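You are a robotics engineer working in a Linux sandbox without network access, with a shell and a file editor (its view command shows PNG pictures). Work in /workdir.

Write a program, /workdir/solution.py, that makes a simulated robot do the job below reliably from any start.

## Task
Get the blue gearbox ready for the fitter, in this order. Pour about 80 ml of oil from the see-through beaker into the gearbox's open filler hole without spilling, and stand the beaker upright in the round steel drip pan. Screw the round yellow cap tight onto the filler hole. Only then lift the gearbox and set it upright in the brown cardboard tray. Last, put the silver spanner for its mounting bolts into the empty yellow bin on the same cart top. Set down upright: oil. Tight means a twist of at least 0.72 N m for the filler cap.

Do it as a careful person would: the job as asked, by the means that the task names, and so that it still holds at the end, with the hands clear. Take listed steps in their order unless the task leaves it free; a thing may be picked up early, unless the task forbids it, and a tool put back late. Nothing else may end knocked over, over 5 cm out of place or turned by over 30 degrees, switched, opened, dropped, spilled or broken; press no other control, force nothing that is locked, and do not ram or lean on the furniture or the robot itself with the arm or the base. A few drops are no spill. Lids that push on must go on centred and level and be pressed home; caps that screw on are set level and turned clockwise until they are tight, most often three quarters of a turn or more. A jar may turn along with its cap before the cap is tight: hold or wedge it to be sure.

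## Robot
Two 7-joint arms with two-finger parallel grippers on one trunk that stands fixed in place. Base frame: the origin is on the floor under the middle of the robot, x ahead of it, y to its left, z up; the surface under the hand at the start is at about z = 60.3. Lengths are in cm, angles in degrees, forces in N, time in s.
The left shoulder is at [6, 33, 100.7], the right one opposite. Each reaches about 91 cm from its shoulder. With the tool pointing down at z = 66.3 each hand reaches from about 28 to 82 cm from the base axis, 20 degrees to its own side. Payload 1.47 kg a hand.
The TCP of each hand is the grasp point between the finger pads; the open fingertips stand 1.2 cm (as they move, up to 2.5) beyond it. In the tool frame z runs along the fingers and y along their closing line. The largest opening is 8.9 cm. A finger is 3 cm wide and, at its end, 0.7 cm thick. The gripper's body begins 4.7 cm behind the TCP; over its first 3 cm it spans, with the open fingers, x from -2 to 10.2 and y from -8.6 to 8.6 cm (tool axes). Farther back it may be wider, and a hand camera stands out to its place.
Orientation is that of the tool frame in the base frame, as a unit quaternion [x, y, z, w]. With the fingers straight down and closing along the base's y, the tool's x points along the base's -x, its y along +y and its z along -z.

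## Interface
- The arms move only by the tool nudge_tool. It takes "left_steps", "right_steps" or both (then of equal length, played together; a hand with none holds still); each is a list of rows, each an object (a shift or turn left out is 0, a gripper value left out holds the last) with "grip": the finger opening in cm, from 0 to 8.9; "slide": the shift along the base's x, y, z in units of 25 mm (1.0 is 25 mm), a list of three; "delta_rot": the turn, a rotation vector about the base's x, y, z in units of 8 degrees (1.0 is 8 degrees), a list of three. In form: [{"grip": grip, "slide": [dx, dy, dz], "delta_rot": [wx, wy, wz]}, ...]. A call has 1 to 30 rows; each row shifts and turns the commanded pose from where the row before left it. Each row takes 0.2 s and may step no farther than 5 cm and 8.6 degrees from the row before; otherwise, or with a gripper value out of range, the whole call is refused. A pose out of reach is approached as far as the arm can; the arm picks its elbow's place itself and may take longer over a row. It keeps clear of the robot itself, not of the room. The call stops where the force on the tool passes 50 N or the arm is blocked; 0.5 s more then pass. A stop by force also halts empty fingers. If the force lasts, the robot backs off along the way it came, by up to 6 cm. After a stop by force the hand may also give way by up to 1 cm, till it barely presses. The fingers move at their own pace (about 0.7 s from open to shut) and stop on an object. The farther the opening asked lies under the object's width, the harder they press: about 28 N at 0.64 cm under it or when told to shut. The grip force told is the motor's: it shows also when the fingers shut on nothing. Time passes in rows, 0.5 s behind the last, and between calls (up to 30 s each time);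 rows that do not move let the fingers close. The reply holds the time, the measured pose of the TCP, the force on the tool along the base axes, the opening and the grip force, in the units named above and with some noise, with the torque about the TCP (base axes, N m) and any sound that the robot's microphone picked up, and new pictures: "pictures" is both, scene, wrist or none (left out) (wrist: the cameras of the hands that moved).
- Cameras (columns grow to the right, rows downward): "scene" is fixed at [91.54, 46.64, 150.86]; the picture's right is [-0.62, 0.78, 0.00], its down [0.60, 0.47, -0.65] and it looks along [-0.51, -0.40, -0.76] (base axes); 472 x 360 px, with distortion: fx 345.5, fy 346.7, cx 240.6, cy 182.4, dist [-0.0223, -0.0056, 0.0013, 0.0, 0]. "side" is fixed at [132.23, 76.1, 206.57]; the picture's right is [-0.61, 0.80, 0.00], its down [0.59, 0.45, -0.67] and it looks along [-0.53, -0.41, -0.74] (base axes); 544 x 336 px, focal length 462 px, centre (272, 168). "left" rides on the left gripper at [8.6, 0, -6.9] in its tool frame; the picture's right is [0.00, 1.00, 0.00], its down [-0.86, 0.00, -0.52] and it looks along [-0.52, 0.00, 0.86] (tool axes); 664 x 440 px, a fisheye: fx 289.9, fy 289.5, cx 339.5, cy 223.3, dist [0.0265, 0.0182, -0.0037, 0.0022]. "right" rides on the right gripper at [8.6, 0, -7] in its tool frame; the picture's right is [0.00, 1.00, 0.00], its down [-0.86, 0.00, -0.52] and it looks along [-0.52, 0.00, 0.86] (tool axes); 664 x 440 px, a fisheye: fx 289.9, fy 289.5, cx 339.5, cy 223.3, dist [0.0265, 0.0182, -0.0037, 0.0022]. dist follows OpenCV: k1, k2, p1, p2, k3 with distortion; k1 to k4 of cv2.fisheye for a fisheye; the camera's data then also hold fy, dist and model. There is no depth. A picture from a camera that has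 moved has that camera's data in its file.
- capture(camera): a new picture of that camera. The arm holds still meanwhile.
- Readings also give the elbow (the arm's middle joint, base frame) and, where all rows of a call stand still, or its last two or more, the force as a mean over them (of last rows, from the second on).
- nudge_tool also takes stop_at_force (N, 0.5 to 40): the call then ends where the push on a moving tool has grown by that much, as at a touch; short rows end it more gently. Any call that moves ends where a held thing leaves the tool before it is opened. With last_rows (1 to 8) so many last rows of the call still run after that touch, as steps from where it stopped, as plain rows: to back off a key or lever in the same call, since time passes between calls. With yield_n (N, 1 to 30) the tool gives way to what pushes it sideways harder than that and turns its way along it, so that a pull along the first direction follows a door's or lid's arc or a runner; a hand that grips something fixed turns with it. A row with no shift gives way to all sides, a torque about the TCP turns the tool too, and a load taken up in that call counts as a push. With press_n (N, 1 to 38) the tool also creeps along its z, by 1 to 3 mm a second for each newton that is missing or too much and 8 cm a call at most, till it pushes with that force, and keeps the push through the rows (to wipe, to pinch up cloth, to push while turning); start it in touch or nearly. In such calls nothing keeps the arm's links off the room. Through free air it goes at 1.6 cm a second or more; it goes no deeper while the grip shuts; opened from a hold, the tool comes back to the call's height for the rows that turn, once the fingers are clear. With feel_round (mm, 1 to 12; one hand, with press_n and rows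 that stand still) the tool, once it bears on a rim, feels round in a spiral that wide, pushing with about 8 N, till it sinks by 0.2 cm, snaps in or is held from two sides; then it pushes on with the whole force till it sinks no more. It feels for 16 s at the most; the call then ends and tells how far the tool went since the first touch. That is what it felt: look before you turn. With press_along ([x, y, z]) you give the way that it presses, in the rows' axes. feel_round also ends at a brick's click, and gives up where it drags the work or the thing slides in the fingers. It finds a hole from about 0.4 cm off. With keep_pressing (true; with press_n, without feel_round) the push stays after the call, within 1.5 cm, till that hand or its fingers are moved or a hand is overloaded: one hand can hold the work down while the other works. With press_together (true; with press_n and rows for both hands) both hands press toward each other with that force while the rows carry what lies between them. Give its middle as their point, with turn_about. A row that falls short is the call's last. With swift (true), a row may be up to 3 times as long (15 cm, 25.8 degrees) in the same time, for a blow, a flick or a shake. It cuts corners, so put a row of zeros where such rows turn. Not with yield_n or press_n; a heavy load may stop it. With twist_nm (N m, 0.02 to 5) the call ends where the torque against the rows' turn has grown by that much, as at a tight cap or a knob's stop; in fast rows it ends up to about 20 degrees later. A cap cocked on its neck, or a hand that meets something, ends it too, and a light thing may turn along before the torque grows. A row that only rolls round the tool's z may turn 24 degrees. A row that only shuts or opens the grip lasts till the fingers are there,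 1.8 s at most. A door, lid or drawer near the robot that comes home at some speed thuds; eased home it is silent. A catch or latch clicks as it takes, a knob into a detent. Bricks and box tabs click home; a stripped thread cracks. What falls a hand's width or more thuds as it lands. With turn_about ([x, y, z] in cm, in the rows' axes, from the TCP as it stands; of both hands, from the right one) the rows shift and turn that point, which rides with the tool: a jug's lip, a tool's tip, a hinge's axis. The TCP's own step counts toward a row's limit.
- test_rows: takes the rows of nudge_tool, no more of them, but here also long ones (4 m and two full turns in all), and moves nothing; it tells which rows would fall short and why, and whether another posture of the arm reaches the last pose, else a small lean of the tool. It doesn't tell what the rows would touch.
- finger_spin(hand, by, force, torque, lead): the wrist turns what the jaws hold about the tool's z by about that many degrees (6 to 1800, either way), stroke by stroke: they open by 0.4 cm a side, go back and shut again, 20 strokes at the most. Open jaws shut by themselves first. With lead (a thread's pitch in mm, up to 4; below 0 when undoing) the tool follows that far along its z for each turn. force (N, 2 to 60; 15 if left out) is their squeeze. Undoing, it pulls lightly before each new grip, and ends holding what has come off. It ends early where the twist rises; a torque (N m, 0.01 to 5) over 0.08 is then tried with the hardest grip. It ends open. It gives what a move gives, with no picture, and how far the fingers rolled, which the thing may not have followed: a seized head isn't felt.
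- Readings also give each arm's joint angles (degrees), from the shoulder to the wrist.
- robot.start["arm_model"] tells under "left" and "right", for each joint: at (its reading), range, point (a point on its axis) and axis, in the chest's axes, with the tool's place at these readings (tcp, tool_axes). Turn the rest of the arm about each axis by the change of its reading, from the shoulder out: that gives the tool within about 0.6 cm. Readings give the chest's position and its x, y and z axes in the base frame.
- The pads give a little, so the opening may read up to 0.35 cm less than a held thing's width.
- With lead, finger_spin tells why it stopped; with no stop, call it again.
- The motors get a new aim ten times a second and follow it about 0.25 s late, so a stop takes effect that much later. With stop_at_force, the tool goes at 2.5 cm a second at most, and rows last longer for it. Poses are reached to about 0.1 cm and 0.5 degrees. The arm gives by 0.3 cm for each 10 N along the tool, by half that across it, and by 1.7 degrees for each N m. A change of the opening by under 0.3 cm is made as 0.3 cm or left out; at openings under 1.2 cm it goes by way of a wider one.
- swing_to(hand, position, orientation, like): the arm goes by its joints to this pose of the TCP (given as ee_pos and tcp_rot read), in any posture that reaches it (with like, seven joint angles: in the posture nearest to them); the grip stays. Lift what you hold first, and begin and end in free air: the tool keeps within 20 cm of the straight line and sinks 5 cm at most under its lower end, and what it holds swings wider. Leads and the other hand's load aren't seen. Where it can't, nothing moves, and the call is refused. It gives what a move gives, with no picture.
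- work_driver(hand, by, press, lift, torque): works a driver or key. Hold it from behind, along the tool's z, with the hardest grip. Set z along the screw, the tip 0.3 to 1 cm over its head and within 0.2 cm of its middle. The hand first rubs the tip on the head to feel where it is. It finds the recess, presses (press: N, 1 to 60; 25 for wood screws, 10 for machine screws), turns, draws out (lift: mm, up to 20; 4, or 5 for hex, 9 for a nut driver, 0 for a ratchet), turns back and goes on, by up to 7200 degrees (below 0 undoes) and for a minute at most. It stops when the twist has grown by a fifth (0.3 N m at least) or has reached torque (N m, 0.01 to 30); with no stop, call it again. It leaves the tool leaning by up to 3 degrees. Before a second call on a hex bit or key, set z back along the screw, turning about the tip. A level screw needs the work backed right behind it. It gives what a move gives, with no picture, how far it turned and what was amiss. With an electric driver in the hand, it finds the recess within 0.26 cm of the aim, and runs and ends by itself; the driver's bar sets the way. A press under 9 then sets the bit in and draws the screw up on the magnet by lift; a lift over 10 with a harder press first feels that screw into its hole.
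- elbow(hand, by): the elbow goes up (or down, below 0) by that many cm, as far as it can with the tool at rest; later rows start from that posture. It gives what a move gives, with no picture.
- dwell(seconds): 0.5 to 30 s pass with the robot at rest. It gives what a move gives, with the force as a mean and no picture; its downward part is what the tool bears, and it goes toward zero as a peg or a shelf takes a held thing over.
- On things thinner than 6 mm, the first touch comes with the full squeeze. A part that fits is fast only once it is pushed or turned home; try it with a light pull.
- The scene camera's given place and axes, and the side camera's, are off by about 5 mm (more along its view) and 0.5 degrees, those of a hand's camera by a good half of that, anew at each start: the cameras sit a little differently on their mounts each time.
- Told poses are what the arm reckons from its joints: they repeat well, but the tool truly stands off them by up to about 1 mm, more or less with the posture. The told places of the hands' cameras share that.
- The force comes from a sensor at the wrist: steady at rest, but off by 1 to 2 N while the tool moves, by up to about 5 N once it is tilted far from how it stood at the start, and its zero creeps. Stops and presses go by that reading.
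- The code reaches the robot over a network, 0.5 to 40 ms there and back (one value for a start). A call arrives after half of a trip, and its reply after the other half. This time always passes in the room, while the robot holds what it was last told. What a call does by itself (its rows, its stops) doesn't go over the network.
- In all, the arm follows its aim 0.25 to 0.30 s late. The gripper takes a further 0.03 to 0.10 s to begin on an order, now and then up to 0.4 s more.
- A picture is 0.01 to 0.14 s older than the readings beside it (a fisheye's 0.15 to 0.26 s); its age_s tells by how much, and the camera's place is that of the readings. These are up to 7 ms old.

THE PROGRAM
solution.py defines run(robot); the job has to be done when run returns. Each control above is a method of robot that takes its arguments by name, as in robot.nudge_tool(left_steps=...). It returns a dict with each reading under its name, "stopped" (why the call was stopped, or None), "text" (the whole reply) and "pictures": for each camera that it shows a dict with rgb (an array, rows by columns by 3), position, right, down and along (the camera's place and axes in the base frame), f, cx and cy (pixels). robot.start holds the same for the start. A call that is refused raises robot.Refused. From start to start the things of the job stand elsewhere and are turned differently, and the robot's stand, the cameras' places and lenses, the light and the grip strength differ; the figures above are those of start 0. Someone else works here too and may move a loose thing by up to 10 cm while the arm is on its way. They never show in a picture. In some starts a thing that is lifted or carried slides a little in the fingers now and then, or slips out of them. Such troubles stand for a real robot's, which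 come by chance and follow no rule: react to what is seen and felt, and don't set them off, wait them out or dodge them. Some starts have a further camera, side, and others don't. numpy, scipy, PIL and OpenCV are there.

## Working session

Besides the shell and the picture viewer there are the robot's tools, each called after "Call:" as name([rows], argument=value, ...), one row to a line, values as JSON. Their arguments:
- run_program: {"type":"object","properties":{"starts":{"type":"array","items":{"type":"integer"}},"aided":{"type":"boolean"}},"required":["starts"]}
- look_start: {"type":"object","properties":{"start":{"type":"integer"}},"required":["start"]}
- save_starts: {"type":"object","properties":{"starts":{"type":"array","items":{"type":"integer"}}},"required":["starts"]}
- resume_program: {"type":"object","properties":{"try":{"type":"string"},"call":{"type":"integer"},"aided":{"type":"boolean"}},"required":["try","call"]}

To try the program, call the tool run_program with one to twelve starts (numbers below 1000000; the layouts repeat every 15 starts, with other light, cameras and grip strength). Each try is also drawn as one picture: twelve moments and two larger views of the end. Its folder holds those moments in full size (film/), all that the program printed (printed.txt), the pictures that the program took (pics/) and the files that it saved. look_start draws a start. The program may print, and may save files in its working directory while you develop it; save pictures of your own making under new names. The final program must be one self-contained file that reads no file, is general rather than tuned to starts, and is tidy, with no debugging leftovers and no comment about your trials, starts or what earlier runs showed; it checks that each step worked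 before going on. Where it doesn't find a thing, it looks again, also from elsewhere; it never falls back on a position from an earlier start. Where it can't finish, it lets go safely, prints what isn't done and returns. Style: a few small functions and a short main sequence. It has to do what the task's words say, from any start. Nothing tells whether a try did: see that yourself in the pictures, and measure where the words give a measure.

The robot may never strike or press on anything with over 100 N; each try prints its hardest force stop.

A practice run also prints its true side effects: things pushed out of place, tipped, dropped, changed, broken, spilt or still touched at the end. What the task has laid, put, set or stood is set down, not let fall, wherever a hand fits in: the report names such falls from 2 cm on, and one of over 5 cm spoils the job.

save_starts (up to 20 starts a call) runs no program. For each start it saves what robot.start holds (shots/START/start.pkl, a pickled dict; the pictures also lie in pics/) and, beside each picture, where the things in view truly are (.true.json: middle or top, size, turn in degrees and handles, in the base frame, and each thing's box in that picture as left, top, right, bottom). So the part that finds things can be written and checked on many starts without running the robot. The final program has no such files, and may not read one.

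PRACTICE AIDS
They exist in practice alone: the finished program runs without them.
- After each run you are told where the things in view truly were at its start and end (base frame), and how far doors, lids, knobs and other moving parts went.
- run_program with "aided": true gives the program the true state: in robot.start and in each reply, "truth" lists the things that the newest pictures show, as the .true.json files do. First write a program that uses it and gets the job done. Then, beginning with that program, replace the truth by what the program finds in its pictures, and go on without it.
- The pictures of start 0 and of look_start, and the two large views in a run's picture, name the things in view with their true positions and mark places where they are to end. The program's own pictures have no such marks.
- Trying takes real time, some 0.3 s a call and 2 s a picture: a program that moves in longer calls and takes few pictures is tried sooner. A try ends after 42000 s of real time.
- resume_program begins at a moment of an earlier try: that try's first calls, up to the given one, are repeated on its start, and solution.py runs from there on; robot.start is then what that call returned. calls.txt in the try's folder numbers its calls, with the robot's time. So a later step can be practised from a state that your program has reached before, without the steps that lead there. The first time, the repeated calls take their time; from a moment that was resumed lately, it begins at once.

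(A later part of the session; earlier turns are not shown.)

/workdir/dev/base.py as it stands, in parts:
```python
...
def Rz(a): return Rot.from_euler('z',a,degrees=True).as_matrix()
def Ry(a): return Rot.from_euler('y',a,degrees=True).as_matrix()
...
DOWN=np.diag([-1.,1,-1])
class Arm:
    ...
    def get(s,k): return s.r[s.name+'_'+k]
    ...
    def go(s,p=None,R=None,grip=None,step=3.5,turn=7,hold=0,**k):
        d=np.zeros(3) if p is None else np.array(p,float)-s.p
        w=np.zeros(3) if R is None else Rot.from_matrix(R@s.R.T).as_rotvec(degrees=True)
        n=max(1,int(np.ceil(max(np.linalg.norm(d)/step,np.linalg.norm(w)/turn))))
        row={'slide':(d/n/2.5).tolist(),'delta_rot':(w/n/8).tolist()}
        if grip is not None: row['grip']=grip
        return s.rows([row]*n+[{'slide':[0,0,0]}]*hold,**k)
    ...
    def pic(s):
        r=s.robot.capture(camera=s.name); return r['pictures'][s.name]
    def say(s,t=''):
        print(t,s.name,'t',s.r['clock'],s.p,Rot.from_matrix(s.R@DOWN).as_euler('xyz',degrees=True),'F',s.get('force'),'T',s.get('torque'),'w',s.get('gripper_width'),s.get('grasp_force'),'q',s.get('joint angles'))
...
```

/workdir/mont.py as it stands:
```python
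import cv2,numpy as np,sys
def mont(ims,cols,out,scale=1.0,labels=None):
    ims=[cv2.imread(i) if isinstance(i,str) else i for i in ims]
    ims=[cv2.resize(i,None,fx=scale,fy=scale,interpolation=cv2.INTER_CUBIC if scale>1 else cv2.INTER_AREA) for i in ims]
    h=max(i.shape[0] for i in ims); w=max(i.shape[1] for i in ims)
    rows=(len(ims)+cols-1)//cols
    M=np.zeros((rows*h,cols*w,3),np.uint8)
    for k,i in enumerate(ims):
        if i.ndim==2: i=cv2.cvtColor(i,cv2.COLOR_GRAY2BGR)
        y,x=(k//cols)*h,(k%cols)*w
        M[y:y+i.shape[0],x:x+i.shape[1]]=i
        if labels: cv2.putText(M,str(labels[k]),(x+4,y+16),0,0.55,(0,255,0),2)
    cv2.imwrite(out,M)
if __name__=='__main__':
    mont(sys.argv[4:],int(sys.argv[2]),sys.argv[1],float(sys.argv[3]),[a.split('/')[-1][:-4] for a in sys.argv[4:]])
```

View /workdir/v/a.png

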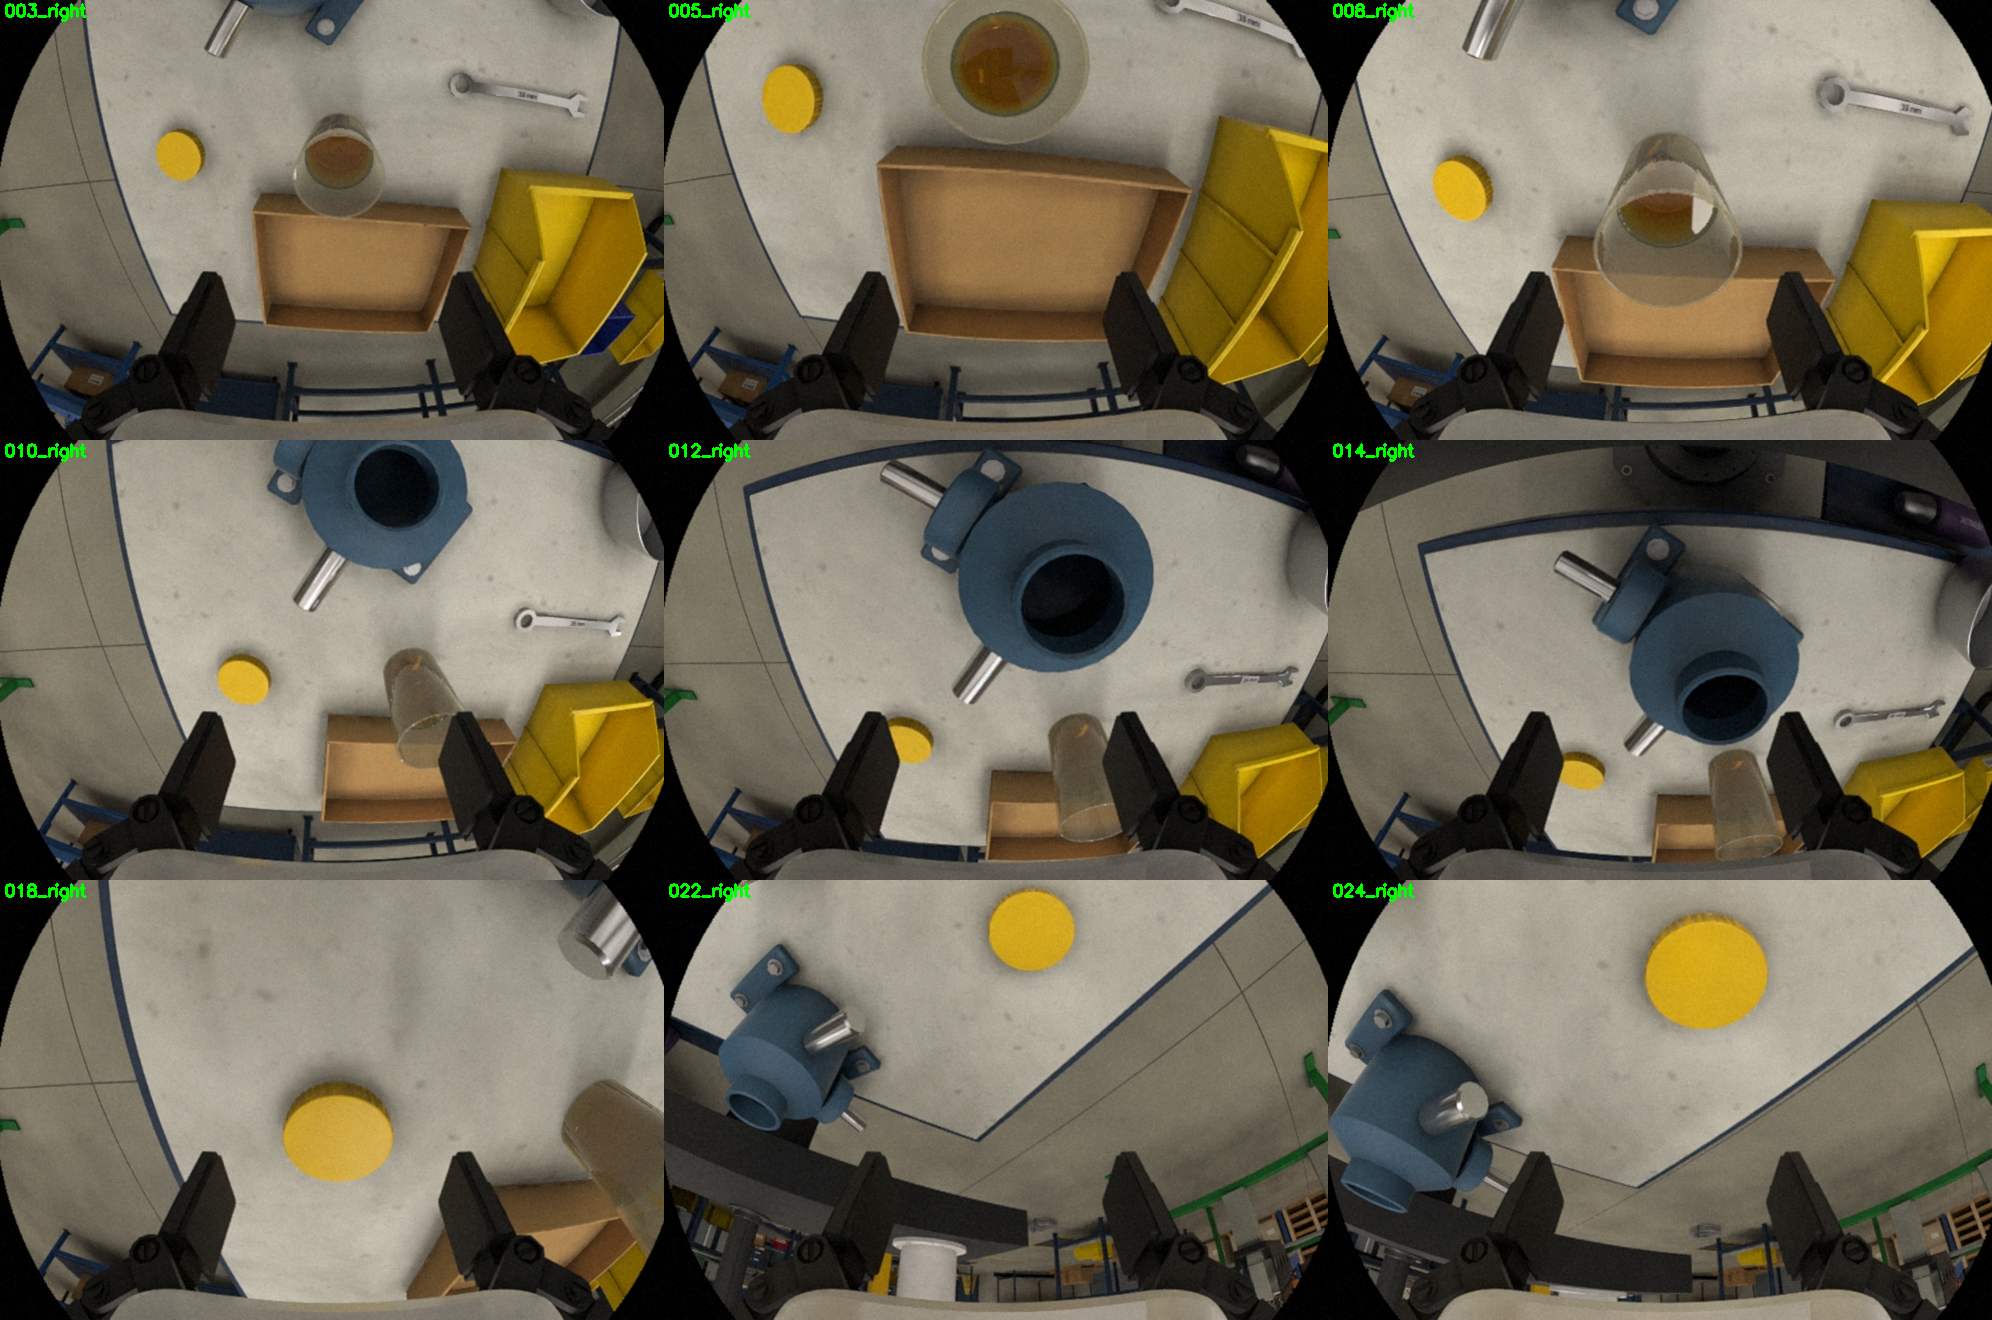

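View /workdir/v/b.png

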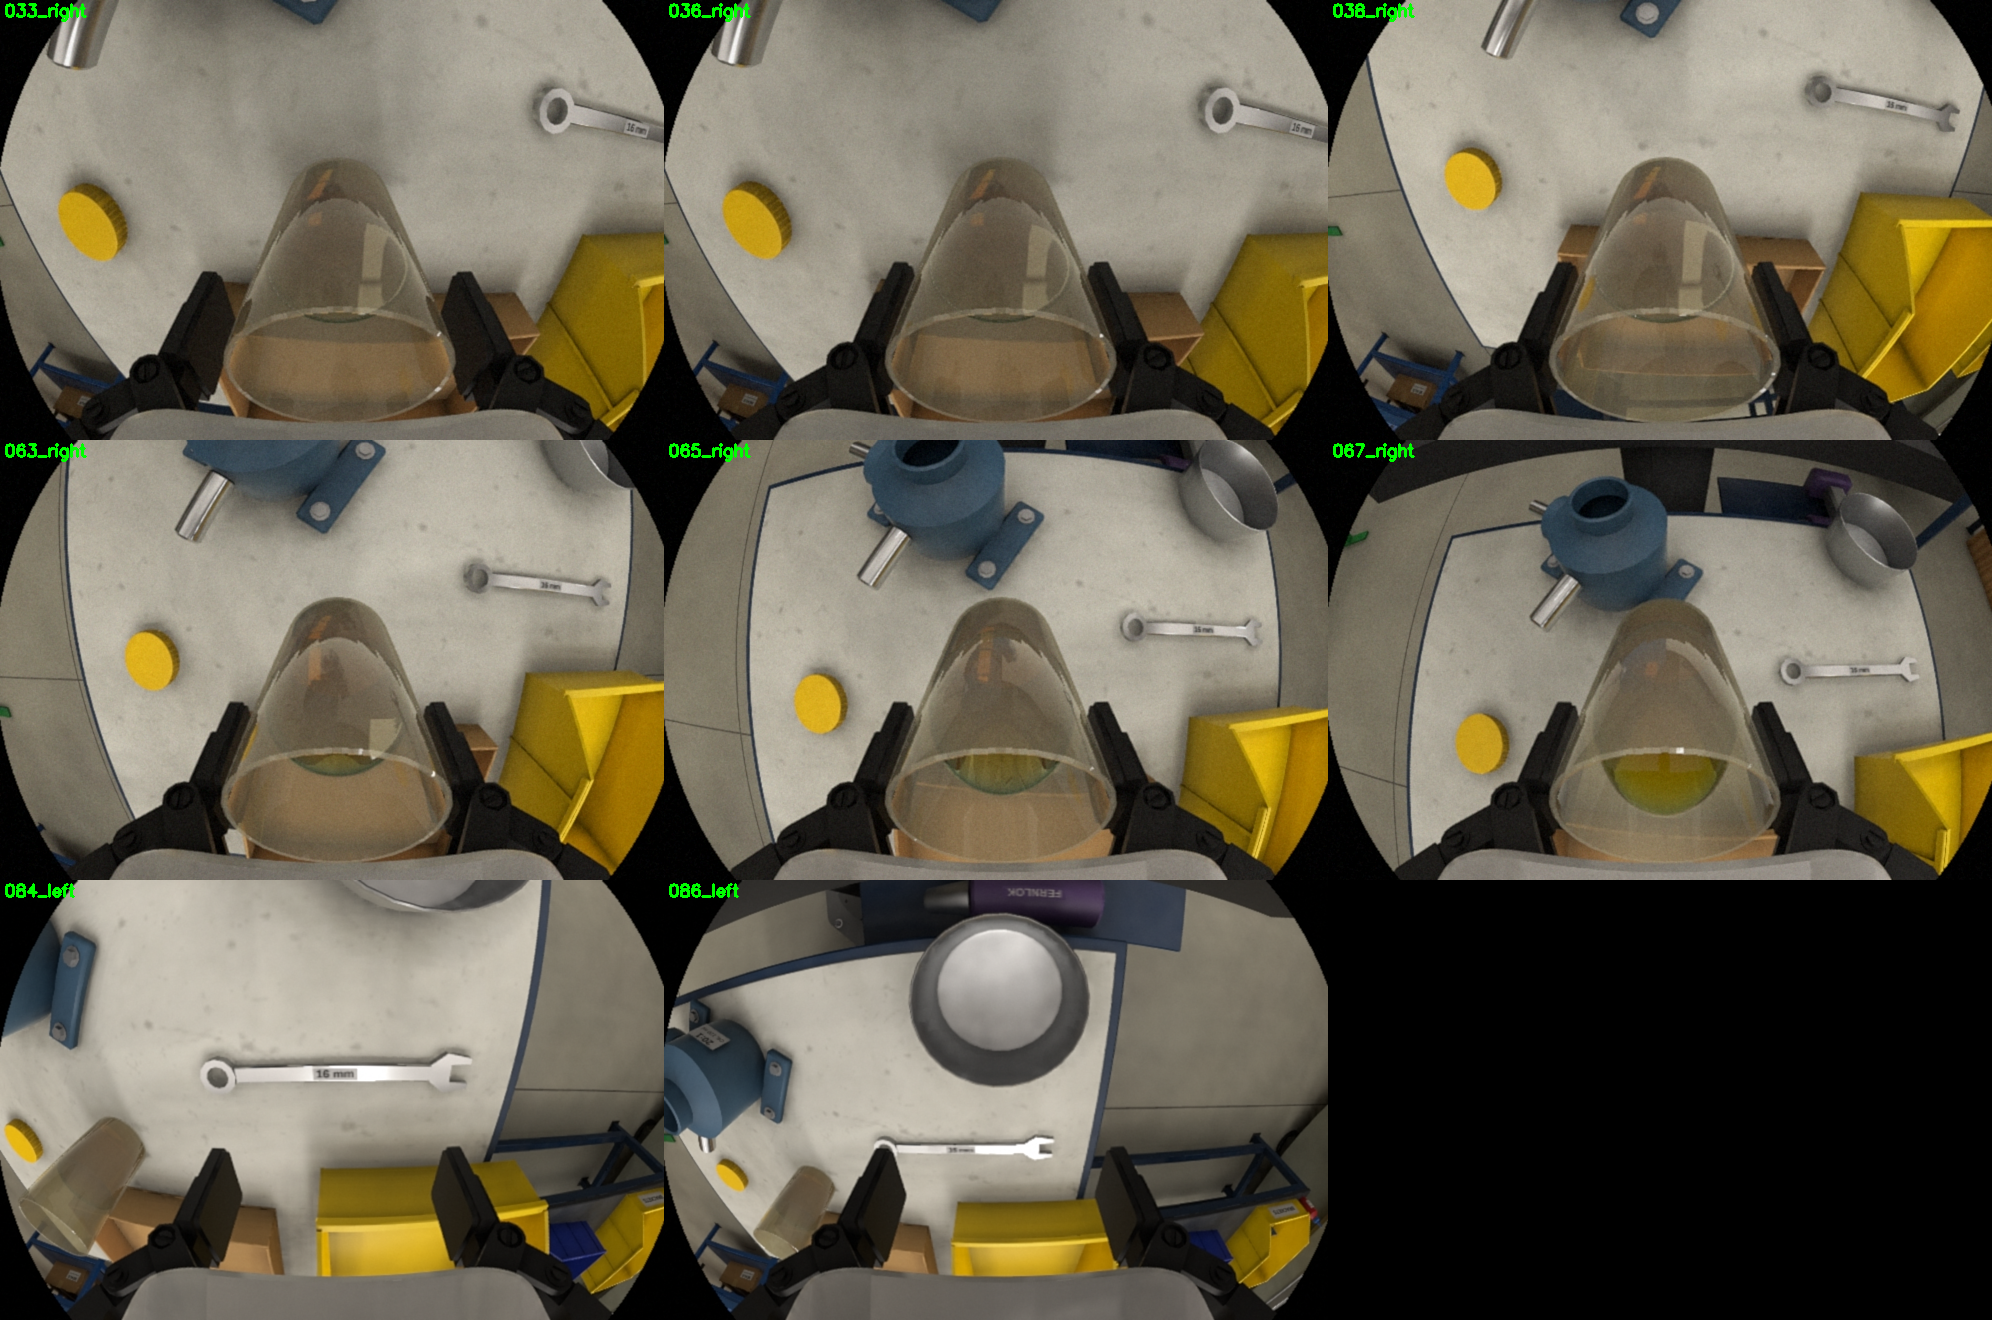

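```bash
cd /workdir; python3 -c "
from mont import *
P='runs/002_start0/pics/'
def c(n,x,y,w=260,h=220): return cv2.imread(P+n+'.png')[y:y+h,x:x+w]
mont([c('005_right',210,0),c('008_right',210,110),c('012_right',260,30),c('024_right',0,130),c('067_right',210,215),c('024_right',250,0)],3,'v/a.png',2.5)
"
```

```text
(no output)
```

View /workdir/v/a.png

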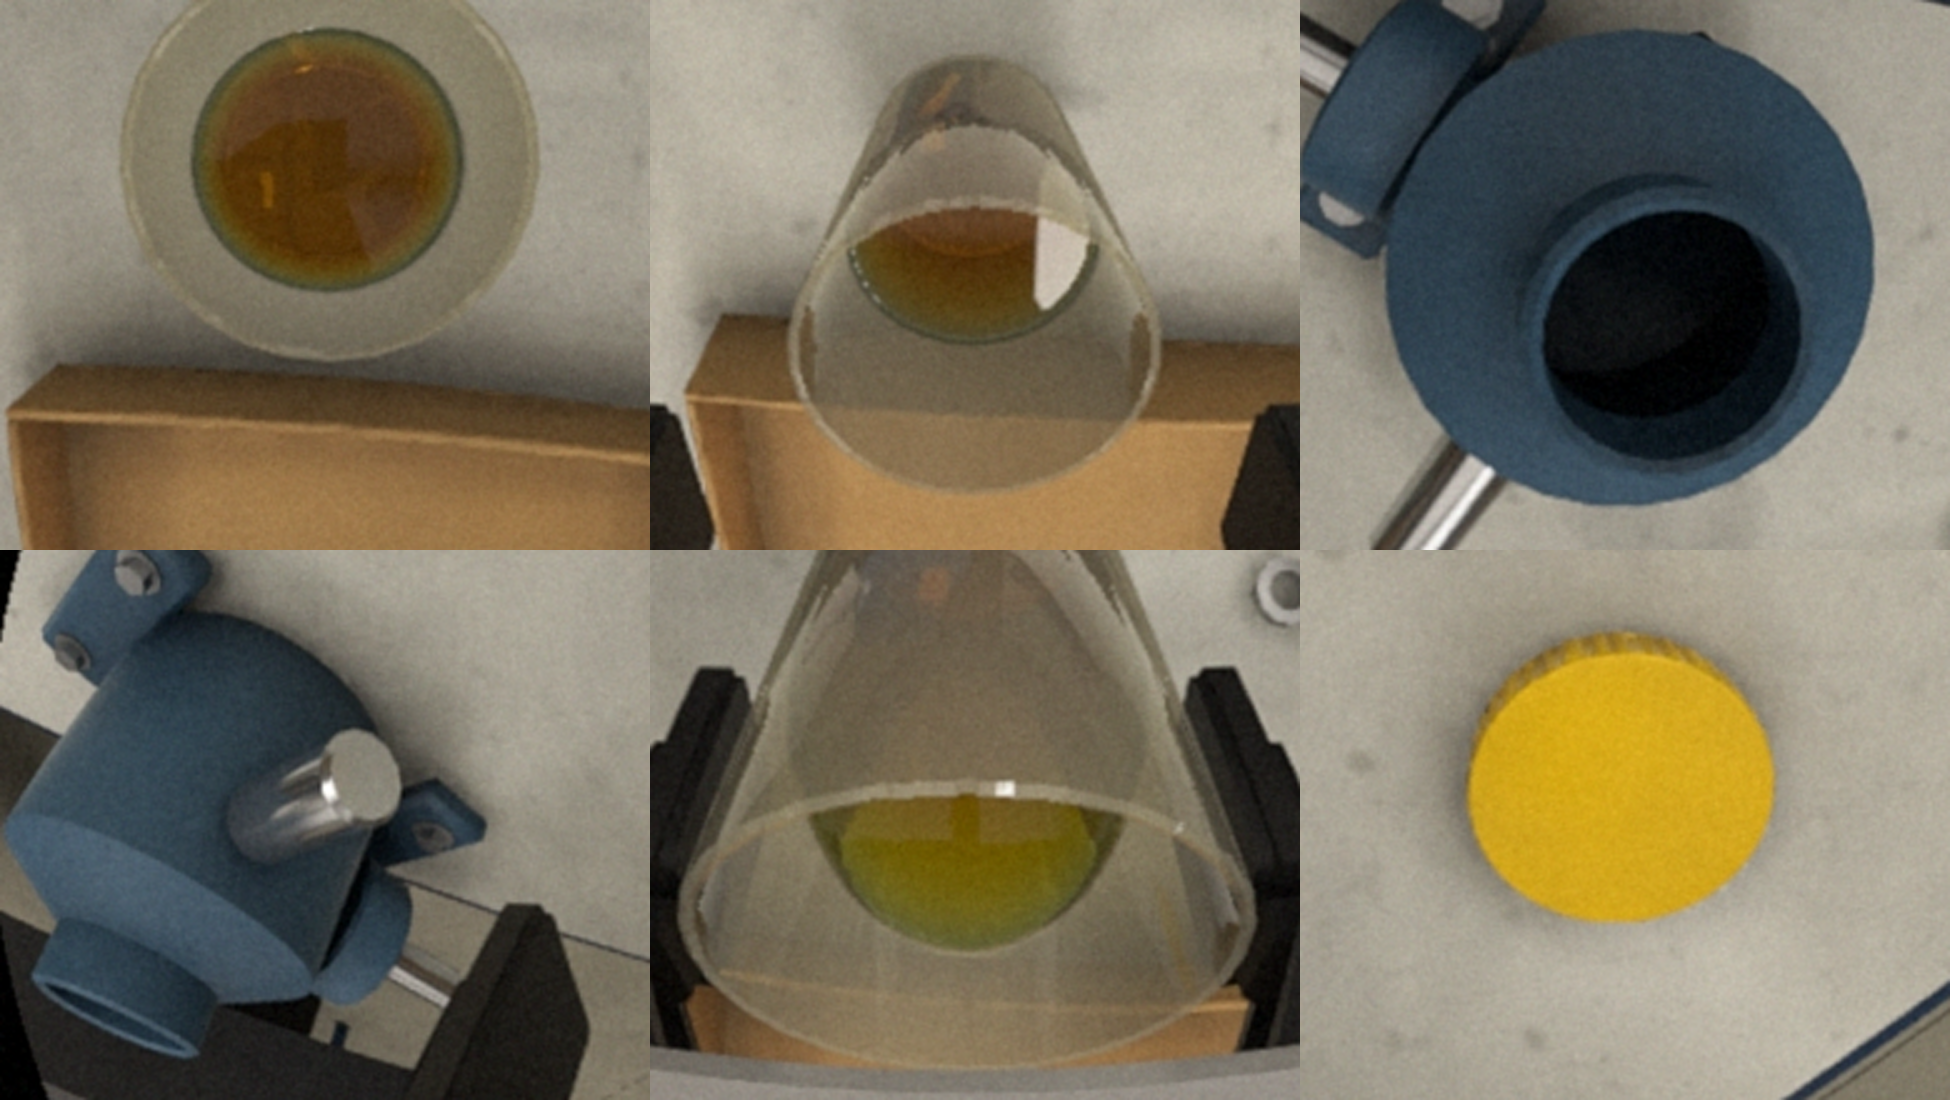

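```bash
cd /workdir; cat > dev/e2.py <<'E'
def run(robot):
    R=Arm(robot,'right'); L=Arm(robot,'left')
    b=np.array([49.2,-0.6,72.3]); g=np.array([31.5,-7,68])
    L.go([45,45,100])
    def view(A,t,yaw,tilt,dist):
        # camera looks at t; tilt = angle of optical axis from straight down
        Rm=Rz(yaw)@DOWN@Ry(31.2-tilt)
        along=Rm@np.array([-.518,0,.855]); p=np.array(t)-along*dist-Rm@np.array([8.6,0,-7])
        A.go(p,Rm,hold=2); A.say(); A.pic()
    for yaw in (0,60,120,180,240):
        view(R,b-[0,0,3],yaw,0,19)
    for yaw in (240,180,120,60,0):
        view(R,b-[0,0,3],yaw,25,22)
    for yaw in (0,90,180,240):
        view(R,g,yaw,0,24)
    R.go([45,-15,92])
    for yaw in (180,120,90):
        view(R,g,yaw,50,26)
    R.go([45,-15,92])
    view(R,[50,-20.4,62],90,0,18); view(R,[50,-20.4,62],180,0,18); view(R,[50,-20.4,62],0,0,18)
    R.go([50,-15,92])
    view(R,[66,2,62],0,0,32); view(R,[66,2,62],180,0,32)
    R.go([45,-35,95],DOWN)
    view(L,[65,30,66],0,0,32); view(L,[65,30,66],-90,0,32); view(L,[65,30,66],-180,0,32)
    view(L,[42,22,61],-180,0,22);view(L,[42,22,61],-90,0,22);view(L,[25,26.7,63],-180,10,24)
E
cat dev/base.py dev/e2.py > solution.py
cat > dev/cam.py <<'E'
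import numpy as np, cv2, json
from scipy.spatial.transform import Rotation as Rot
from scipy.optimize import least_squares
from scipy import ndimage as ndi
np.set_printoptions(precision=3,suppress=True,linewidth=160)
def load(path):
    d=json.load(open(path[:-4]+'.json')); d={k:(np.array(v) if isinstance(v,list) else v) for k,v in d.items()}
    d['rgb']=cv2.imread(path)[:,:,::-1].copy(); return d
def project(c,P,fix=None):
    Q=(np.asarray(P,float)-c['position'])@np.array([c['right'],c['down'],c['along']]).T
    if fix is not None: Q=(Q-fix[:3])@Rot.from_rotvec(fix[3:6],degrees=True).as_matrix()
    x,y,z=Q[...,0],Q[...,1],Q[...,2]; k=c.get('dist')
    if c.get('model')=='fisheye':
        r=np.hypot(x,y)+1e-9; t=np.arctan2(r,z); s=t*(1+k[0]*t**2+k[1]*t**4+k[2]*t**6+k[3]*t**8)/r
        u,v=x*s,y*s
    else:
        u,v=x/z,y/z
        if k is not None:
            r2=u*u+v*v; s=1+k[0]*r2+k[1]*r2**2+k[4]*r2**3
            u,v=u*s+2*k[2]*u*v+k[3]*(r2+2*u*u),v*s+k[2]*(r2+2*v*v)+2*k[3]*u*v
    return np.stack([c['cx']+c['f']*u,c['cy']+c.get('fy',c['f'])*v],-1)
def sample(img,uv):
    sh=uv.shape[:-1]; uv=uv.reshape(-1,2)
    if img.ndim==2: return ndi.map_coordinates(img,[uv[:,1],uv[:,0]],order=1,cval=np.nan,output=float).reshape(sh)
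    return np.stack([sample(img[...,i],uv) for i in range(3)],-1).reshape(sh+(3,))
def ortho(c,x0,y0,half,z,res,fix=None):
    a=np.arange(-half,half,res); X,Y=np.meshgrid(x0+a,y0+a,indexing='ij')
    uv=project(c,np.stack([X,Y,np.full_like(X,z)],-1),fix).astype(np.float32)
    return cv2.remap(c['rgb'],uv[...,0],uv[...,1],cv2.INTER_CUBIC)
def circle(c,r,n=120):
    a=np.arange(n)*2*np.pi/n
    return np.array(c,float)+r*np.stack([np.cos(a),np.sin(a),0*a],-1)
def draw(c,lines,fix=None,sc=3,crop=None):
    im=cv2.resize(c['rgb'][:,:,::-1],None,fx=sc,fy=sc,interpolation=cv2.INTER_CUBIC)
    A=[]
    for L in lines:
        uv=(project(c,L,fix)+.5)*sc-.5; A.append(uv)
        for p in uv: cv2.circle(im,(int(round(p[0])),int(round(p[1]))),1,(0,0,255),-1)
    if crop:
        A=np.concatenate(A); m=((A.min(0)+A.max(0))/2).astype(int); x=int(np.clip(m[0]-crop//2,0,im.shape[1]-crop)); y=int(np.clip(m[1]-crop//2,0,im.shape[0]-crop))
        im=im[y:y+crop,x:x+crop]
    return im
E
```

```text
(no output)
```

Call:
run_program(starts=[0])

```text
start 0: the program ran to its end; ended at 58 s after 61 calls; force stops 0; side effects: none; picture: runs/003_start0/film.png
truly, at the start (base frame, cm): oil beaker middle [49.2, -0.6, 66.3], turned 167.0 degrees; worm gearbox middle [30.9, -9.0, 66.2], turned -124.0 degrees; wash beaker top [25.1, 26.7, 60.7], turned 8.0 degrees; kit tray top [66.8, 1.7, 60.7], turned 85.0 degrees; spanner middle [42.0, 22.0, 60.7], turned 90.0 degrees; parts bin middle [65.4, 30.6, 66.8], turned -90.0 degrees; filler cap middle [50.0, -20.4, 61.1], turned -90.0 degrees; cleaning pan middle [25.1, 26.7, 63.3], turned 8.0 degrees; kit tray middle [66.8, 1.7, 62.8], turned 85.0 degrees
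truly, at the end (base frame, cm): oil beaker middle [49.2, -0.6, 66.3], turned 167.0 degrees; worm gearbox middle [30.9, -9.0, 66.2], turned -124.0 degrees; wash beaker top [25.1, 26.7, 60.7], turned 8.0 degrees; kit tray top [66.8, 1.7, 60.7], turned 85.0 degrees; spanner middle [42.0, 22.0, 60.7], turned 90.0 degrees; parts bin middle [65.4, 30.6, 66.8], turned -90.0 degrees; kit tray middle [66.8, 1.7, 62.8], turned 85.0 degrees; cleaning pan middle [25.1, 26.7, 63.3], turned 8.0 degrees; filler cap middle [50.0, -20.4, 61.1], turned -90.0 degrees; tool cart first drawer middle [61.2, 2.0, 47.5], slid to 0.0 (shut 0.0, open 46.0)
truly, parts that move: tool cart first drawer slides from 0 (shut) to 460 (open) mm: 0 at the start, 0 to 0 on the way, 0 at the end
 F [-0.5, -0.4, 0.7] T [0.11, 0.0, 0.02] w 8.88 0.0 q [-6.1, 101.2, 104.3, 122.2, -89.6, 139.1, -175.5]
 right t 24.5 [30.66 -4.21 81.53] [  0.07  31.38 111.35] F [-0.5, -0.2, 0.5] T [0.07, -0.01, 0.02] w 8.88 0.1 q [-6.1, 101.1, 104.2, 122.1, -89.5, 139.2, -175.4]
 right t 26.0 [30.73 -4.27 81.62] [  0.07  31.38 111.35] F [-0.4, 0.0, 0.6] T [0.05, -0.01, 0.02] w 8.88 0.0 q [-5.9, 102.2, 104.9, 122.2, -90.2, 140.3, -175.5]
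 right t 26.8 [30.76 -4.51 81.52] [  0.07  31.36 110.76] F [-0.6, -0.4, 0.7] T [0.11, -0.04, 0.04] w 8.88 0.1 q [-5.6, 105.0, 106.3, 122.4, -91.8, 142.8, -175.2]
 right t 28.0 [31.03 -8.45 81.15] [ -1.61  15.74 103.31] F [0.3, 0.0, 0.4] T [0.01, 0.06, -0.01] w 8.88 0.0 q [-26.5, 108.4, 106.5, 137.7, -91.1, 130.3, -175.4]
 right t 29.6 [31.29 -8.72 80.99] [ -1.6   15.8  102.73] F [0.2, 0.1, 0.6] T [0.02, 0.04, -0.02] w 8.88 0.1 q [-28.8, 102.9, 104.2, 137.7, -88.7, 124.9, -175.5]
 right t 30.4 [31.27 -8.7  80.99] [ -1.61  15.65 102.82] F [0.1, -0.1, 0.6] T [0.04, 0.04, -0.02] w 8.88 0.1 q [-28.8, 102.9, 104.2, 137.8, -88.7, 124.9, -175.5]
 right t 34.3 [ 53.78 -20.43  69.58] [ 0.06 31.47 -0.22] F [0.8, -0.7, 0.4] T [0.06, 0.07, -0.04] w 8.88 0.0 q [-34.3, 99.1, 89.1, 79.1, -75.6, 109.2, -131.3]
 right t 37.9 [58.58 -7.52 88.41] [ 0.09 31.32 -0.09] F [1.1, -1.5, -0.1] T [0.17, 0.15, -0.11] w 8.88 0.1 q [10.5, 79.1, 88.8, 19.4, -66.2, 125.9, -141.9]
 right t 44.1 [62.2   2.11 83.39] [ -0.13  31.32 179.96] F [-0.5, 0.4, 0.9] T [-0.05, 0.0, -0.05] w 8.88 0.2 q [-15.7, 61.4, 71.0, 99.0, -96.4, 63.5, 87.2]
 left t 52.8 [64.98 32.29 89.5 ] [ 0.06 26.49  0.25] F [0.3, 0.0, 0.3] T [0.01, 0.05, -0.02] w 8.88 0.1 q [171.0, -71.1, -127.0, 22.9, -44.5, 120.5, -169.1]
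 left t 54.3 [64.88 31.37 89.18] [  0.85  26.57 -14.44] F [0.5, 0.1, 0.2] T [-0.02, 0.06, 0.0] w 8.88 0.0 q [167.0, -79.5, -81.2, 31.8, -90.1, 130.1, -174.5]
 left t 55.1 [64.69 31.27 89.11] [  0.8   26.58 -17.67] F [0.1, -0.1, 0.3] T [-0.01, 0.02, -0.02] w 8.88 0.0 q [164.7, -79.8, -81.0, 36.6, -89.6, 130.1, -175.1]
 left t 56.1 [62.84 30.8  87.99] [  1.54  26.84 -28.08] F [0.2, -0.2, 0.2] T [0.01, 0.01, -0.03] w 8.88 0.1 q [156.2, -84.6, -75.0, 56.4, -93.1, 132.3, -175.3]
 left t 57.6 [53.55 25.42 81.02] [  1.25  28.92 -54.66] F [0.2, -0.4, 0.2] T [0.02, 0.04, -0.03] w 8.88 0.0 q [143.9, -93.5, -79.0, 95.8, -91.3, 130.1, -175.4]
 left t 58.4 [53.33 25.53 81.02] [  1.19  28.77 -54.68] F [0.3, 0.0, 0.7] T [-0.07, 0.03, -0.01] w 8.88 0.0 q [143.5, -93.6, -79.0, 96.3, -91.1, 130.2, -175.1]
```

```bash
cd /workdir; head -c 1500 runs/003_start0/calls.txt; echo; cut -c1-200 runs/003_start0/printed.txt | head -20
cat > dev/e2.py <<'E'
def run(robot):
    R=Arm(robot,'right'); L=Arm(robot,'left')
    b=np.array([49.2,-0.6,72.3]); g=np.array([31.5,-7,68])
    L.go([45,45,100])
    def view(A,t,yaw,tilt,dist):
        Rm=Rz(yaw)@DOWN@Ry(tilt-31.2)
        along=Rm@np.array([-.518,0,.855]); p=np.array(t)-along*dist-Rm@np.array([8.6,0,-7])
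        A.go(p,Rm,hold=2); A.say(); print('   ',A.r['text'].split('\n')[-1][:300]); A.pic()
    for yaw in (0,-60,-120,-180,-240):
        view(R,b-[0,0,3],yaw,10,20)
    for yaw in (-240,-180,-120,-60,0):
        view(R,b-[0,0,3],yaw,35,22)
    for yaw in (0,-90,-180,-240):
        view(R,g,yaw,15,24)
    R.go([45,-15,92])
    for yaw in (-240,-180,-120):
        view(R,g,yaw,50,28)
    R.go([45,-15,92])
    view(R,[50,-20.4,62],-180,20,18); view(R,[50,-20.4,62],-90,20,18); view(R,[50,-20.4,62],0,20,18)
    R.go([50,-15,92])
    view(R,[66,2,62],0,20,32); view(R,[66,2,62],-90,20,32); view(R,[66,2,62],-179,20,32)
    R.go([45,-35,95])
    view(L,[65,30,66],0,30,32); view(L,[65,30,66],90,30,32); view(L,[65,30,66],180,30,32)
    view(L,[42,22,61],180,20,22);view(L,[42,22,61],90,20,22);view(L,[25,26.7,63],180,30,24);view(L,[25,26.7,63],90,30,24)
E
cat dev/base.py dev/e2.py > solution.py
```

```text
1 2.0 s nudge_tool
2 4.3 s nudge_tool
3 4.4 s capture
4 7.5 s nudge_tool
5 7.5 s capture
6 8.3 s nudge_tool
7 8.3 s capture
8 9.0 s nudge_tool
9 9.1 s capture
10 9.8 s nudge_tool
11 9.8 s capture
12 10.6 s nudge_tool
13 10.6 s capture
14 11.4 s nudge_tool
15 11.4 s capture
16 12.2 s nudge_tool
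17 12.2 s capture
18 14.0 s nudge_tool
19 14.0 s capture
20 16.8 s nudge_tool
21 16.8 s capture
22 18.7 s nudge_tool
23 18.8 s capture
24 22.3 s nudge_tool
25 22.3 s capture
26 23.7 s nudge_tool
27 23.7 s capture
28 24.5 s nudge_tool
29 24.5 s capture
30 25.3 s nudge_tool
31 26.0 s nudge_tool
32 26.1 s capture
33 26.8 s nudge_tool
34 26.8 s capture
35 28.0 s nudge_tool
36 28.0 s capture
37 28.8 s nudge_tool
38 29.6 s nudge_tool
39 29.6 s capture
40 30.4 s nudge_tool
41 30.4 s capture
42 34.3 s nudge_tool
43 34.4 s capture
44 36.3 s nudge_tool
45 37.9 s nudge_tool
46 38.0 s capture
47 44.1 s nudge_tool
48 44.1 s capture
49 50.4 s nudge_tool
50 52.8 s nudge_tool
51 52.8 s capture
52 54.3 s nudge_tool
53 54.3 s capture
54 55.1 s nudge_tool
55 55.1 s capture
56 56.1 s nudge_tool
57 56.1 s capture
58 57.6 s nudge_tool
59 57.7 s capture
60 58.4 s nudge_tool
61 58.4 s capture

 right t 4.3 [52.96 -0.6  77.84] [-0.04 31.21 -0.13] F [1.0, -0.9, -0.4] T [0.09, 0.16, -0.07] w 8.88 0.0 q [24.2, 57.4, 7.7, 61.6, 8.5, 88.7, -152.3]
 right t 7.5 [51.1   2.43 77.85] [ 0.01 31.23 59.26] F [-0.2, -0.5, 0.5] T [0.08, -0.02, -0.01] w 8.88 0.1 q [16.9, 91.2, 97.9, 46.6, -93.9, 126.0, -175.3]
 right t 8.3 [51.1   2.45 77.86] [ 0.01 31.23 59.26] F [-0.3, -0.5, 0.6] T [0.09, -0.03, -0.01] w 8.88 0.1 q [16.9, 91.2, 97.8, 46.6, -93.8, 126.0, -175.3]
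 right t 9.0 [51.    2.36 77.83] [-0.08 31.2  60.45] F [-0.6, -0.3, 0.0] T [0.03, -0.04, 0.03] w 8.88 0.0 q [16.1, 89.8, 94.4, 48.1, -90.5, 124.5, -175.5]
 right t 9.8 [50.93  2.28 77.83] [-0.07 31.1  60.72] F [-0.4, -0.3, 0.4] T [0.06, -0.05, 0.01] w 8.88 0.1 q [15.6, 89.8, 94.4, 49.0, -90.4, 124.5, -175.5]
 right t 10.6 [50.91  2.3  77.83] [-0.32 30.66 61.29] F [0.1, -0.5, 0.4] T [0.07, 0.02, -0.03] w 8.88 0.0 q [14.7, 89.9, 94.4, 50.8, -90.5, 124.1, -175.2]
 right t 11.4 [50.81  2.26 77.81] [-0.16 30.65 61.86] F [-0.2, -0.5, 0.6] T [0.09, 0.0, -0.01] w 8.88 0.0 q [14.3, 89.9, 94.4, 51.6, -90.4, 124.1, -175.2]
 right t 12.2 [50.75  2.17 77.96] [ 0.15 30.43 62.48] F [0.0, -0.7, 0.8] T [0.12, 0.0, -0.04] w 8.88 0.0 q [13.6, 89.9, 94.6, 52.6, -90.1, 124.1, -175.4]
 right t 14.0 [48.41 -1.95 81.27] [-0.15  6.17 59.79] F [0.0, -0.1, 0.4] T [0.02, 0.0, 0.0] w 8.88 0.0 q [-20.9, 95.9, 102.8, 102.1, -91.0, 109.6, -159.0]
 right t 16.8 [47.71 -0.59 81.36] [-0.22  6.07  0.22] F [0.3, -0.3, 0.3] T [0.04, 0.03, -0.01] w 8.88 0.0 q [-21.5, 98.8, 104.4, 102.1, -89.6, 107.1, -99.8]
 right t 18.7 [35.2  -6.94 81.59] [ 0.35 31.1  -0.02] F [0.4, -0.5, 0.2] T [0.05, 0.04, -0.02] w 8.88 0.1 q [-36.1, 98.4, 98.2, 114.7, -62.7, 105.4, -95.0]
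 right t 22.3 [31.59 -3.32 81.62] [ 0.   31.33 90.  ] F [-0.5, -0.5, 0.6] T [0.1, -0.03, 0.03] w 8.88 0.0 q [-7.0, 88.6, 97.4, 112.1, -76.0, 126.5, -160.8]
 right t 23.7 [30.66 -4.22 81.54] [  0.15  31.29 111.37] F [-0.5, -0.4, 0.7] T [0.11, 0.0, 0.02] w 8.88 0.0 q [-6.1, 101.2, 104.3, 122.2, -89.6, 139.1, -175.5]
 right t 24.5 [30.66 -4.21 81.53] [  0.07  31.38 111.35] F [-0.5, -0.2, 0.5] T [0.07, -0.01, 0.02] w 8.88 0.1 q [-6.1, 101.1, 104.2, 122.1, -89.5, 139.2, -175.4]
 right t 26.0 [30.73 -4.27 81.62] [  0.07  31.38 111.35] F [-0.4, 0.0, 0.6] T [0.05, -0.01, 0.02] w 8.88 0.0 q [-5.9, 102.2, 104.9, 122.2, -90.2, 140.3, -175.5]
 right t 26.8 [30.76 -4.51 81.52] [  0.07  31.36 110.76] F [-0.6, -0.4, 0.7] T [0.11, -0.04, 0.04] w 8.88 0.1 q [-5.6, 105.0, 106.3, 122.4, -91.8, 142.8, -175.2]
 right t 28.0 [31.03 -8.45 81.15] [ -1.61  15.74 103.31] F [0.3, 0.0, 0.4] T [0.01, 0.06, -0.01] w 8.88 0.0 q [-26.5, 108.4, 106.5, 137.7, -91.1, 130.3, -175.4]
 right t 29.6 [31.29 -8.72 80.99] [ -1.6   15.8  102.73] F [0.2, 0.1, 0.6] T [0.02, 0.04, -0.02] w 8.88 0.1 q [-28.8, 102.9, 104.2, 137.7, -88.7, 124.9, -175.5]
 right t 30.4 [31.27 -8.7  80.99] [ -1.61  15.65 102.82] F [0.1, -0.1, 0.6] T [0.04, 0.04, -0.02] w 8.88 0.1 q [-28.8, 102.9, 104.2, 137.8, -88.7, 124.9, -175.5]
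 right t 34.3 [ 53.78 -20.43  69.58] [ 0.06 31.47 -0.22] F [0.8, -0.7, 0.4] T [0.06, 0.07, -0.04] w 8.88 0.0 q [-34.3, 99.1, 89.1, 79.1, -75.6, 109.2, -131.3]
```

Call:
run_program(starts=[0])

```text
start 0: the program ran to its end; ended at 97 s after 65 calls; force stops 0; side effects: none; picture: runs/004_start0/film.png
truly, at the start (base frame, cm): oil beaker middle [49.2, -0.6, 66.3], turned 167.0 degrees; worm gearbox middle [30.9, -9.0, 66.2], turned -124.0 degrees; wash beaker top [25.1, 26.7, 60.7], turned 8.0 degrees; kit tray top [66.8, 1.7, 60.7], turned 85.0 degrees; spanner middle [42.0, 22.0, 60.7], turned 90.0 degrees; parts bin middle [65.4, 30.6, 66.8], turned -90.0 degrees; filler cap middle [50.0, -20.4, 61.1], turned -90.0 degrees; cleaning pan middle [25.1, 26.7, 63.3], turned 8.0 degrees; kit tray middle [66.8, 1.7, 62.8], turned 85.0 degrees
truly, at the end (base frame, cm): oil beaker middle [49.2, -0.6, 66.3], turned 167.0 degrees; worm gearbox middle [30.9, -9.0, 66.2], turned -124.0 degrees; wash beaker top [25.1, 26.7, 60.7], turned 8.0 degrees; kit tray top [66.8, 1.7, 60.7], turned 85.0 degrees; spanner middle [42.0, 22.0, 60.7], turned 90.0 degrees; parts bin middle [65.4, 30.6, 66.8], turned -90.0 degrees; cleaning pan middle [25.1, 26.7, 63.3], turned 8.0 degrees; cordless drill middle [9.6, 28.0, 53.0], turned -90.0 degrees; filler cap middle [50.0, -20.4, 61.1], turned -90.0 degrees
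truly, parts that move: tool cart first drawer slides from 0 (shut) to 460 (open) mm: 0 at the start, 0 to 0 on the way, 0 at the end
0, 0.0], [0.0, 0.0, 1.0]]
 right t 61.8 [ 47.65 -20.38  70.09] [  0.23 -11.14  -0.02] F [-0.4, 0.5, 0.5] T [-0.08, -0.04, -0.02] w 8.88 0.1 q [19.7, 25.3, -5.2, 142.8, -21.8, 1.3, -143.1]
    chest axes: [[1.0, 0.0, 0.0], [0.0, 1.0, 0.0], [0.0, 0.0, 1.0]]
 right t 66.0 [54.2   1.99 80.39] [ -0.12 -11.59   0.01] F [0.0, -0.2, 0.3] T [0.02, 0.01, 0.0] w 8.88 0.1 q [30.5, 30.5, 7.8, 106.7, -19.2, 35.3, -128.1]
    chest axes: [[1.0, 0.0, 0.0], [0.0, 1.0, 0.0], [0.0, 0.0, 1.0]]
 right t 68.5 [62.57 10.38 80.4 ] [  0.13 -11.02 -64.07] F [-0.3, -0.3, 0.2] T [0.05, -0.03, 0.01] w 8.88 0.1 q [41.7, 76.3, -3.3, 22.4, -7.6, 84.1, -74.1]
    chest axes: [[1.0, 0.0, 0.0], [0.0, 1.0, 0.0], [0.0, 0.0, 1.0]]
 right t 69.3 [62.63 10.25 80.42] [  0.26 -11.12 -64.82] F [0.1, -0.3, 0.9] T [0.06, 0.05, -0.01] w 8.88 0.1 q [41.6, 76.2, -3.3, 22.6, -7.5, 84.1, -73.5]
    chest axes: [[1.0, 0.0, 0.0], [0.0, 1.0, 0.0], [0.0, 0.0, 1.0]]
 left t 76.3 [56.66 29.94 86.14] [ 0.34 -1.03 -0.  ] F [0.2, 0.1, 0.3] T [-0.02, 0.02, 0.01] w 8.88 0.1 q [121.5, -33.5, -110.7, 116.0, -38.8, 56.5, -149.6]
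    chest axes: [[1.0, -0.0001, 0.0], [0.0001, 1.0, 0.0], [0.0, 0.0, 1.0]]
 left t 79.9 [64.94 21.6  86.18] [-0.16 -1.62 90.16] F [0.0, 0.1, 0.4] T [-0.02, 0.0, 0.01] w 8.88 0.2 q [157.4, -39.4, -135.7, 90.8, -31.8, 62.9, -59.5]
    chest axes: [[1.0, 0.0, 0.0], [0.0, 1.0, 0.0], [0.0, 0.0, 1.0]]
 left t 83.5 [73.4  30.08 86.19] [  0.    -0.92 179.77] F [0.0, 0.0, 0.2] T [0.0, -0.01, 0.0] w 8.88 0.0 q [161.7, -54.9, -141.0, 60.9, -32.2, 74.8, 16.2]
    chest axes: [[1.0, 0.0, 0.0], [0.0, 1.0, 0.0], [0.0, 0.0, 1.0]]
 left t 86.3 [46.98 21.97 72.1 ] [  -0.12  -11.25 -179.99] F [0.2, 0.1, 0.1] T [-0.01, 0.03, 0.0] w 8.88 0.1 q [149.6, -35.3, -136.5, 126.2, -32.4, 43.4, 36.8]
    chest axes: [[1.0, 0.0, 0.0], [0.0, 1.0, 0.0], [0.0, 0.0, 1.0]]
 left t 89.9 [42.08 16.91 72.03] [  0.25 -11.11  89.98] F [0.4, 0.1, 0.1] T [-0.03, 0.07, 0.01] w 8.88 0.0 q [151.3, -34.9, -126.1, 134.8, -58.9, 45.7, -18.4]
    chest axes: [[1.0, 0.0, 0.0], [0.0, 1.0, 0.0], [0.0, 0.0, 1.0]]
 left t 93.5 [29.11 26.66 76.52] [  0.    -1.03 180.  ] F [0.2, 0.2, 0.1] T [-0.04, 0.03, 0.0] w 8.88 0.1 q [59.7, -23.7, -58.0, 171.8, -43.5, 29.6, 43.9]
    chest axes: [[1.0, 0.0, 0.0], [0.0, 1.0, 0.0], [0.0, 0.0, 1.0]]
 left t 97.0 [24.92 22.6  76.38] [-0.41 -1.38 90.17] F [0.3, 0.0, 0.1] T [0.0, 0.04, 0.0] w 8.88 0.0 q [73.8, -34.1, -63.5, 175.2, -59.0, 37.4, -22.1]
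    chest axes: [[1.0, 0.0, 0.0], [0.0, 1.0, 0.0], [0.0, 0.0, 1.0]]
```

```bash
cd /workdir; R=runs/004_start0; ls $R/pics/*.png | tr '\n' ' ' | sed 's#runs/004_start0/pics/##g'; python3 mont.py v/a.png 4 0.75 $(ls $R/pics/*right.png | sed -n '2p;4p;6,7p;9p;12,19p') $(ls $R/pics/*left.png | sed -n '2,8p')
```

```text
000_left.png 000_right.png 000_scene.png 000_side.png 003_right.png 006_right.png 008_right.png 011_right.png 013_right.png 015_right.png 018_right.png 020_right.png 023_right.png 025_right.png 028_right.png 030_right.png 033_right.png 035_right.png 039_right.png 041_right.png 044_right.png 047_right.png 050_right.png 052_right.png 056_right.png 058_right.png 061_right.png 065_left.png 067_left.png 070_left.png 072_left.png 075_left.png 077_left.png 080_left.png 
```

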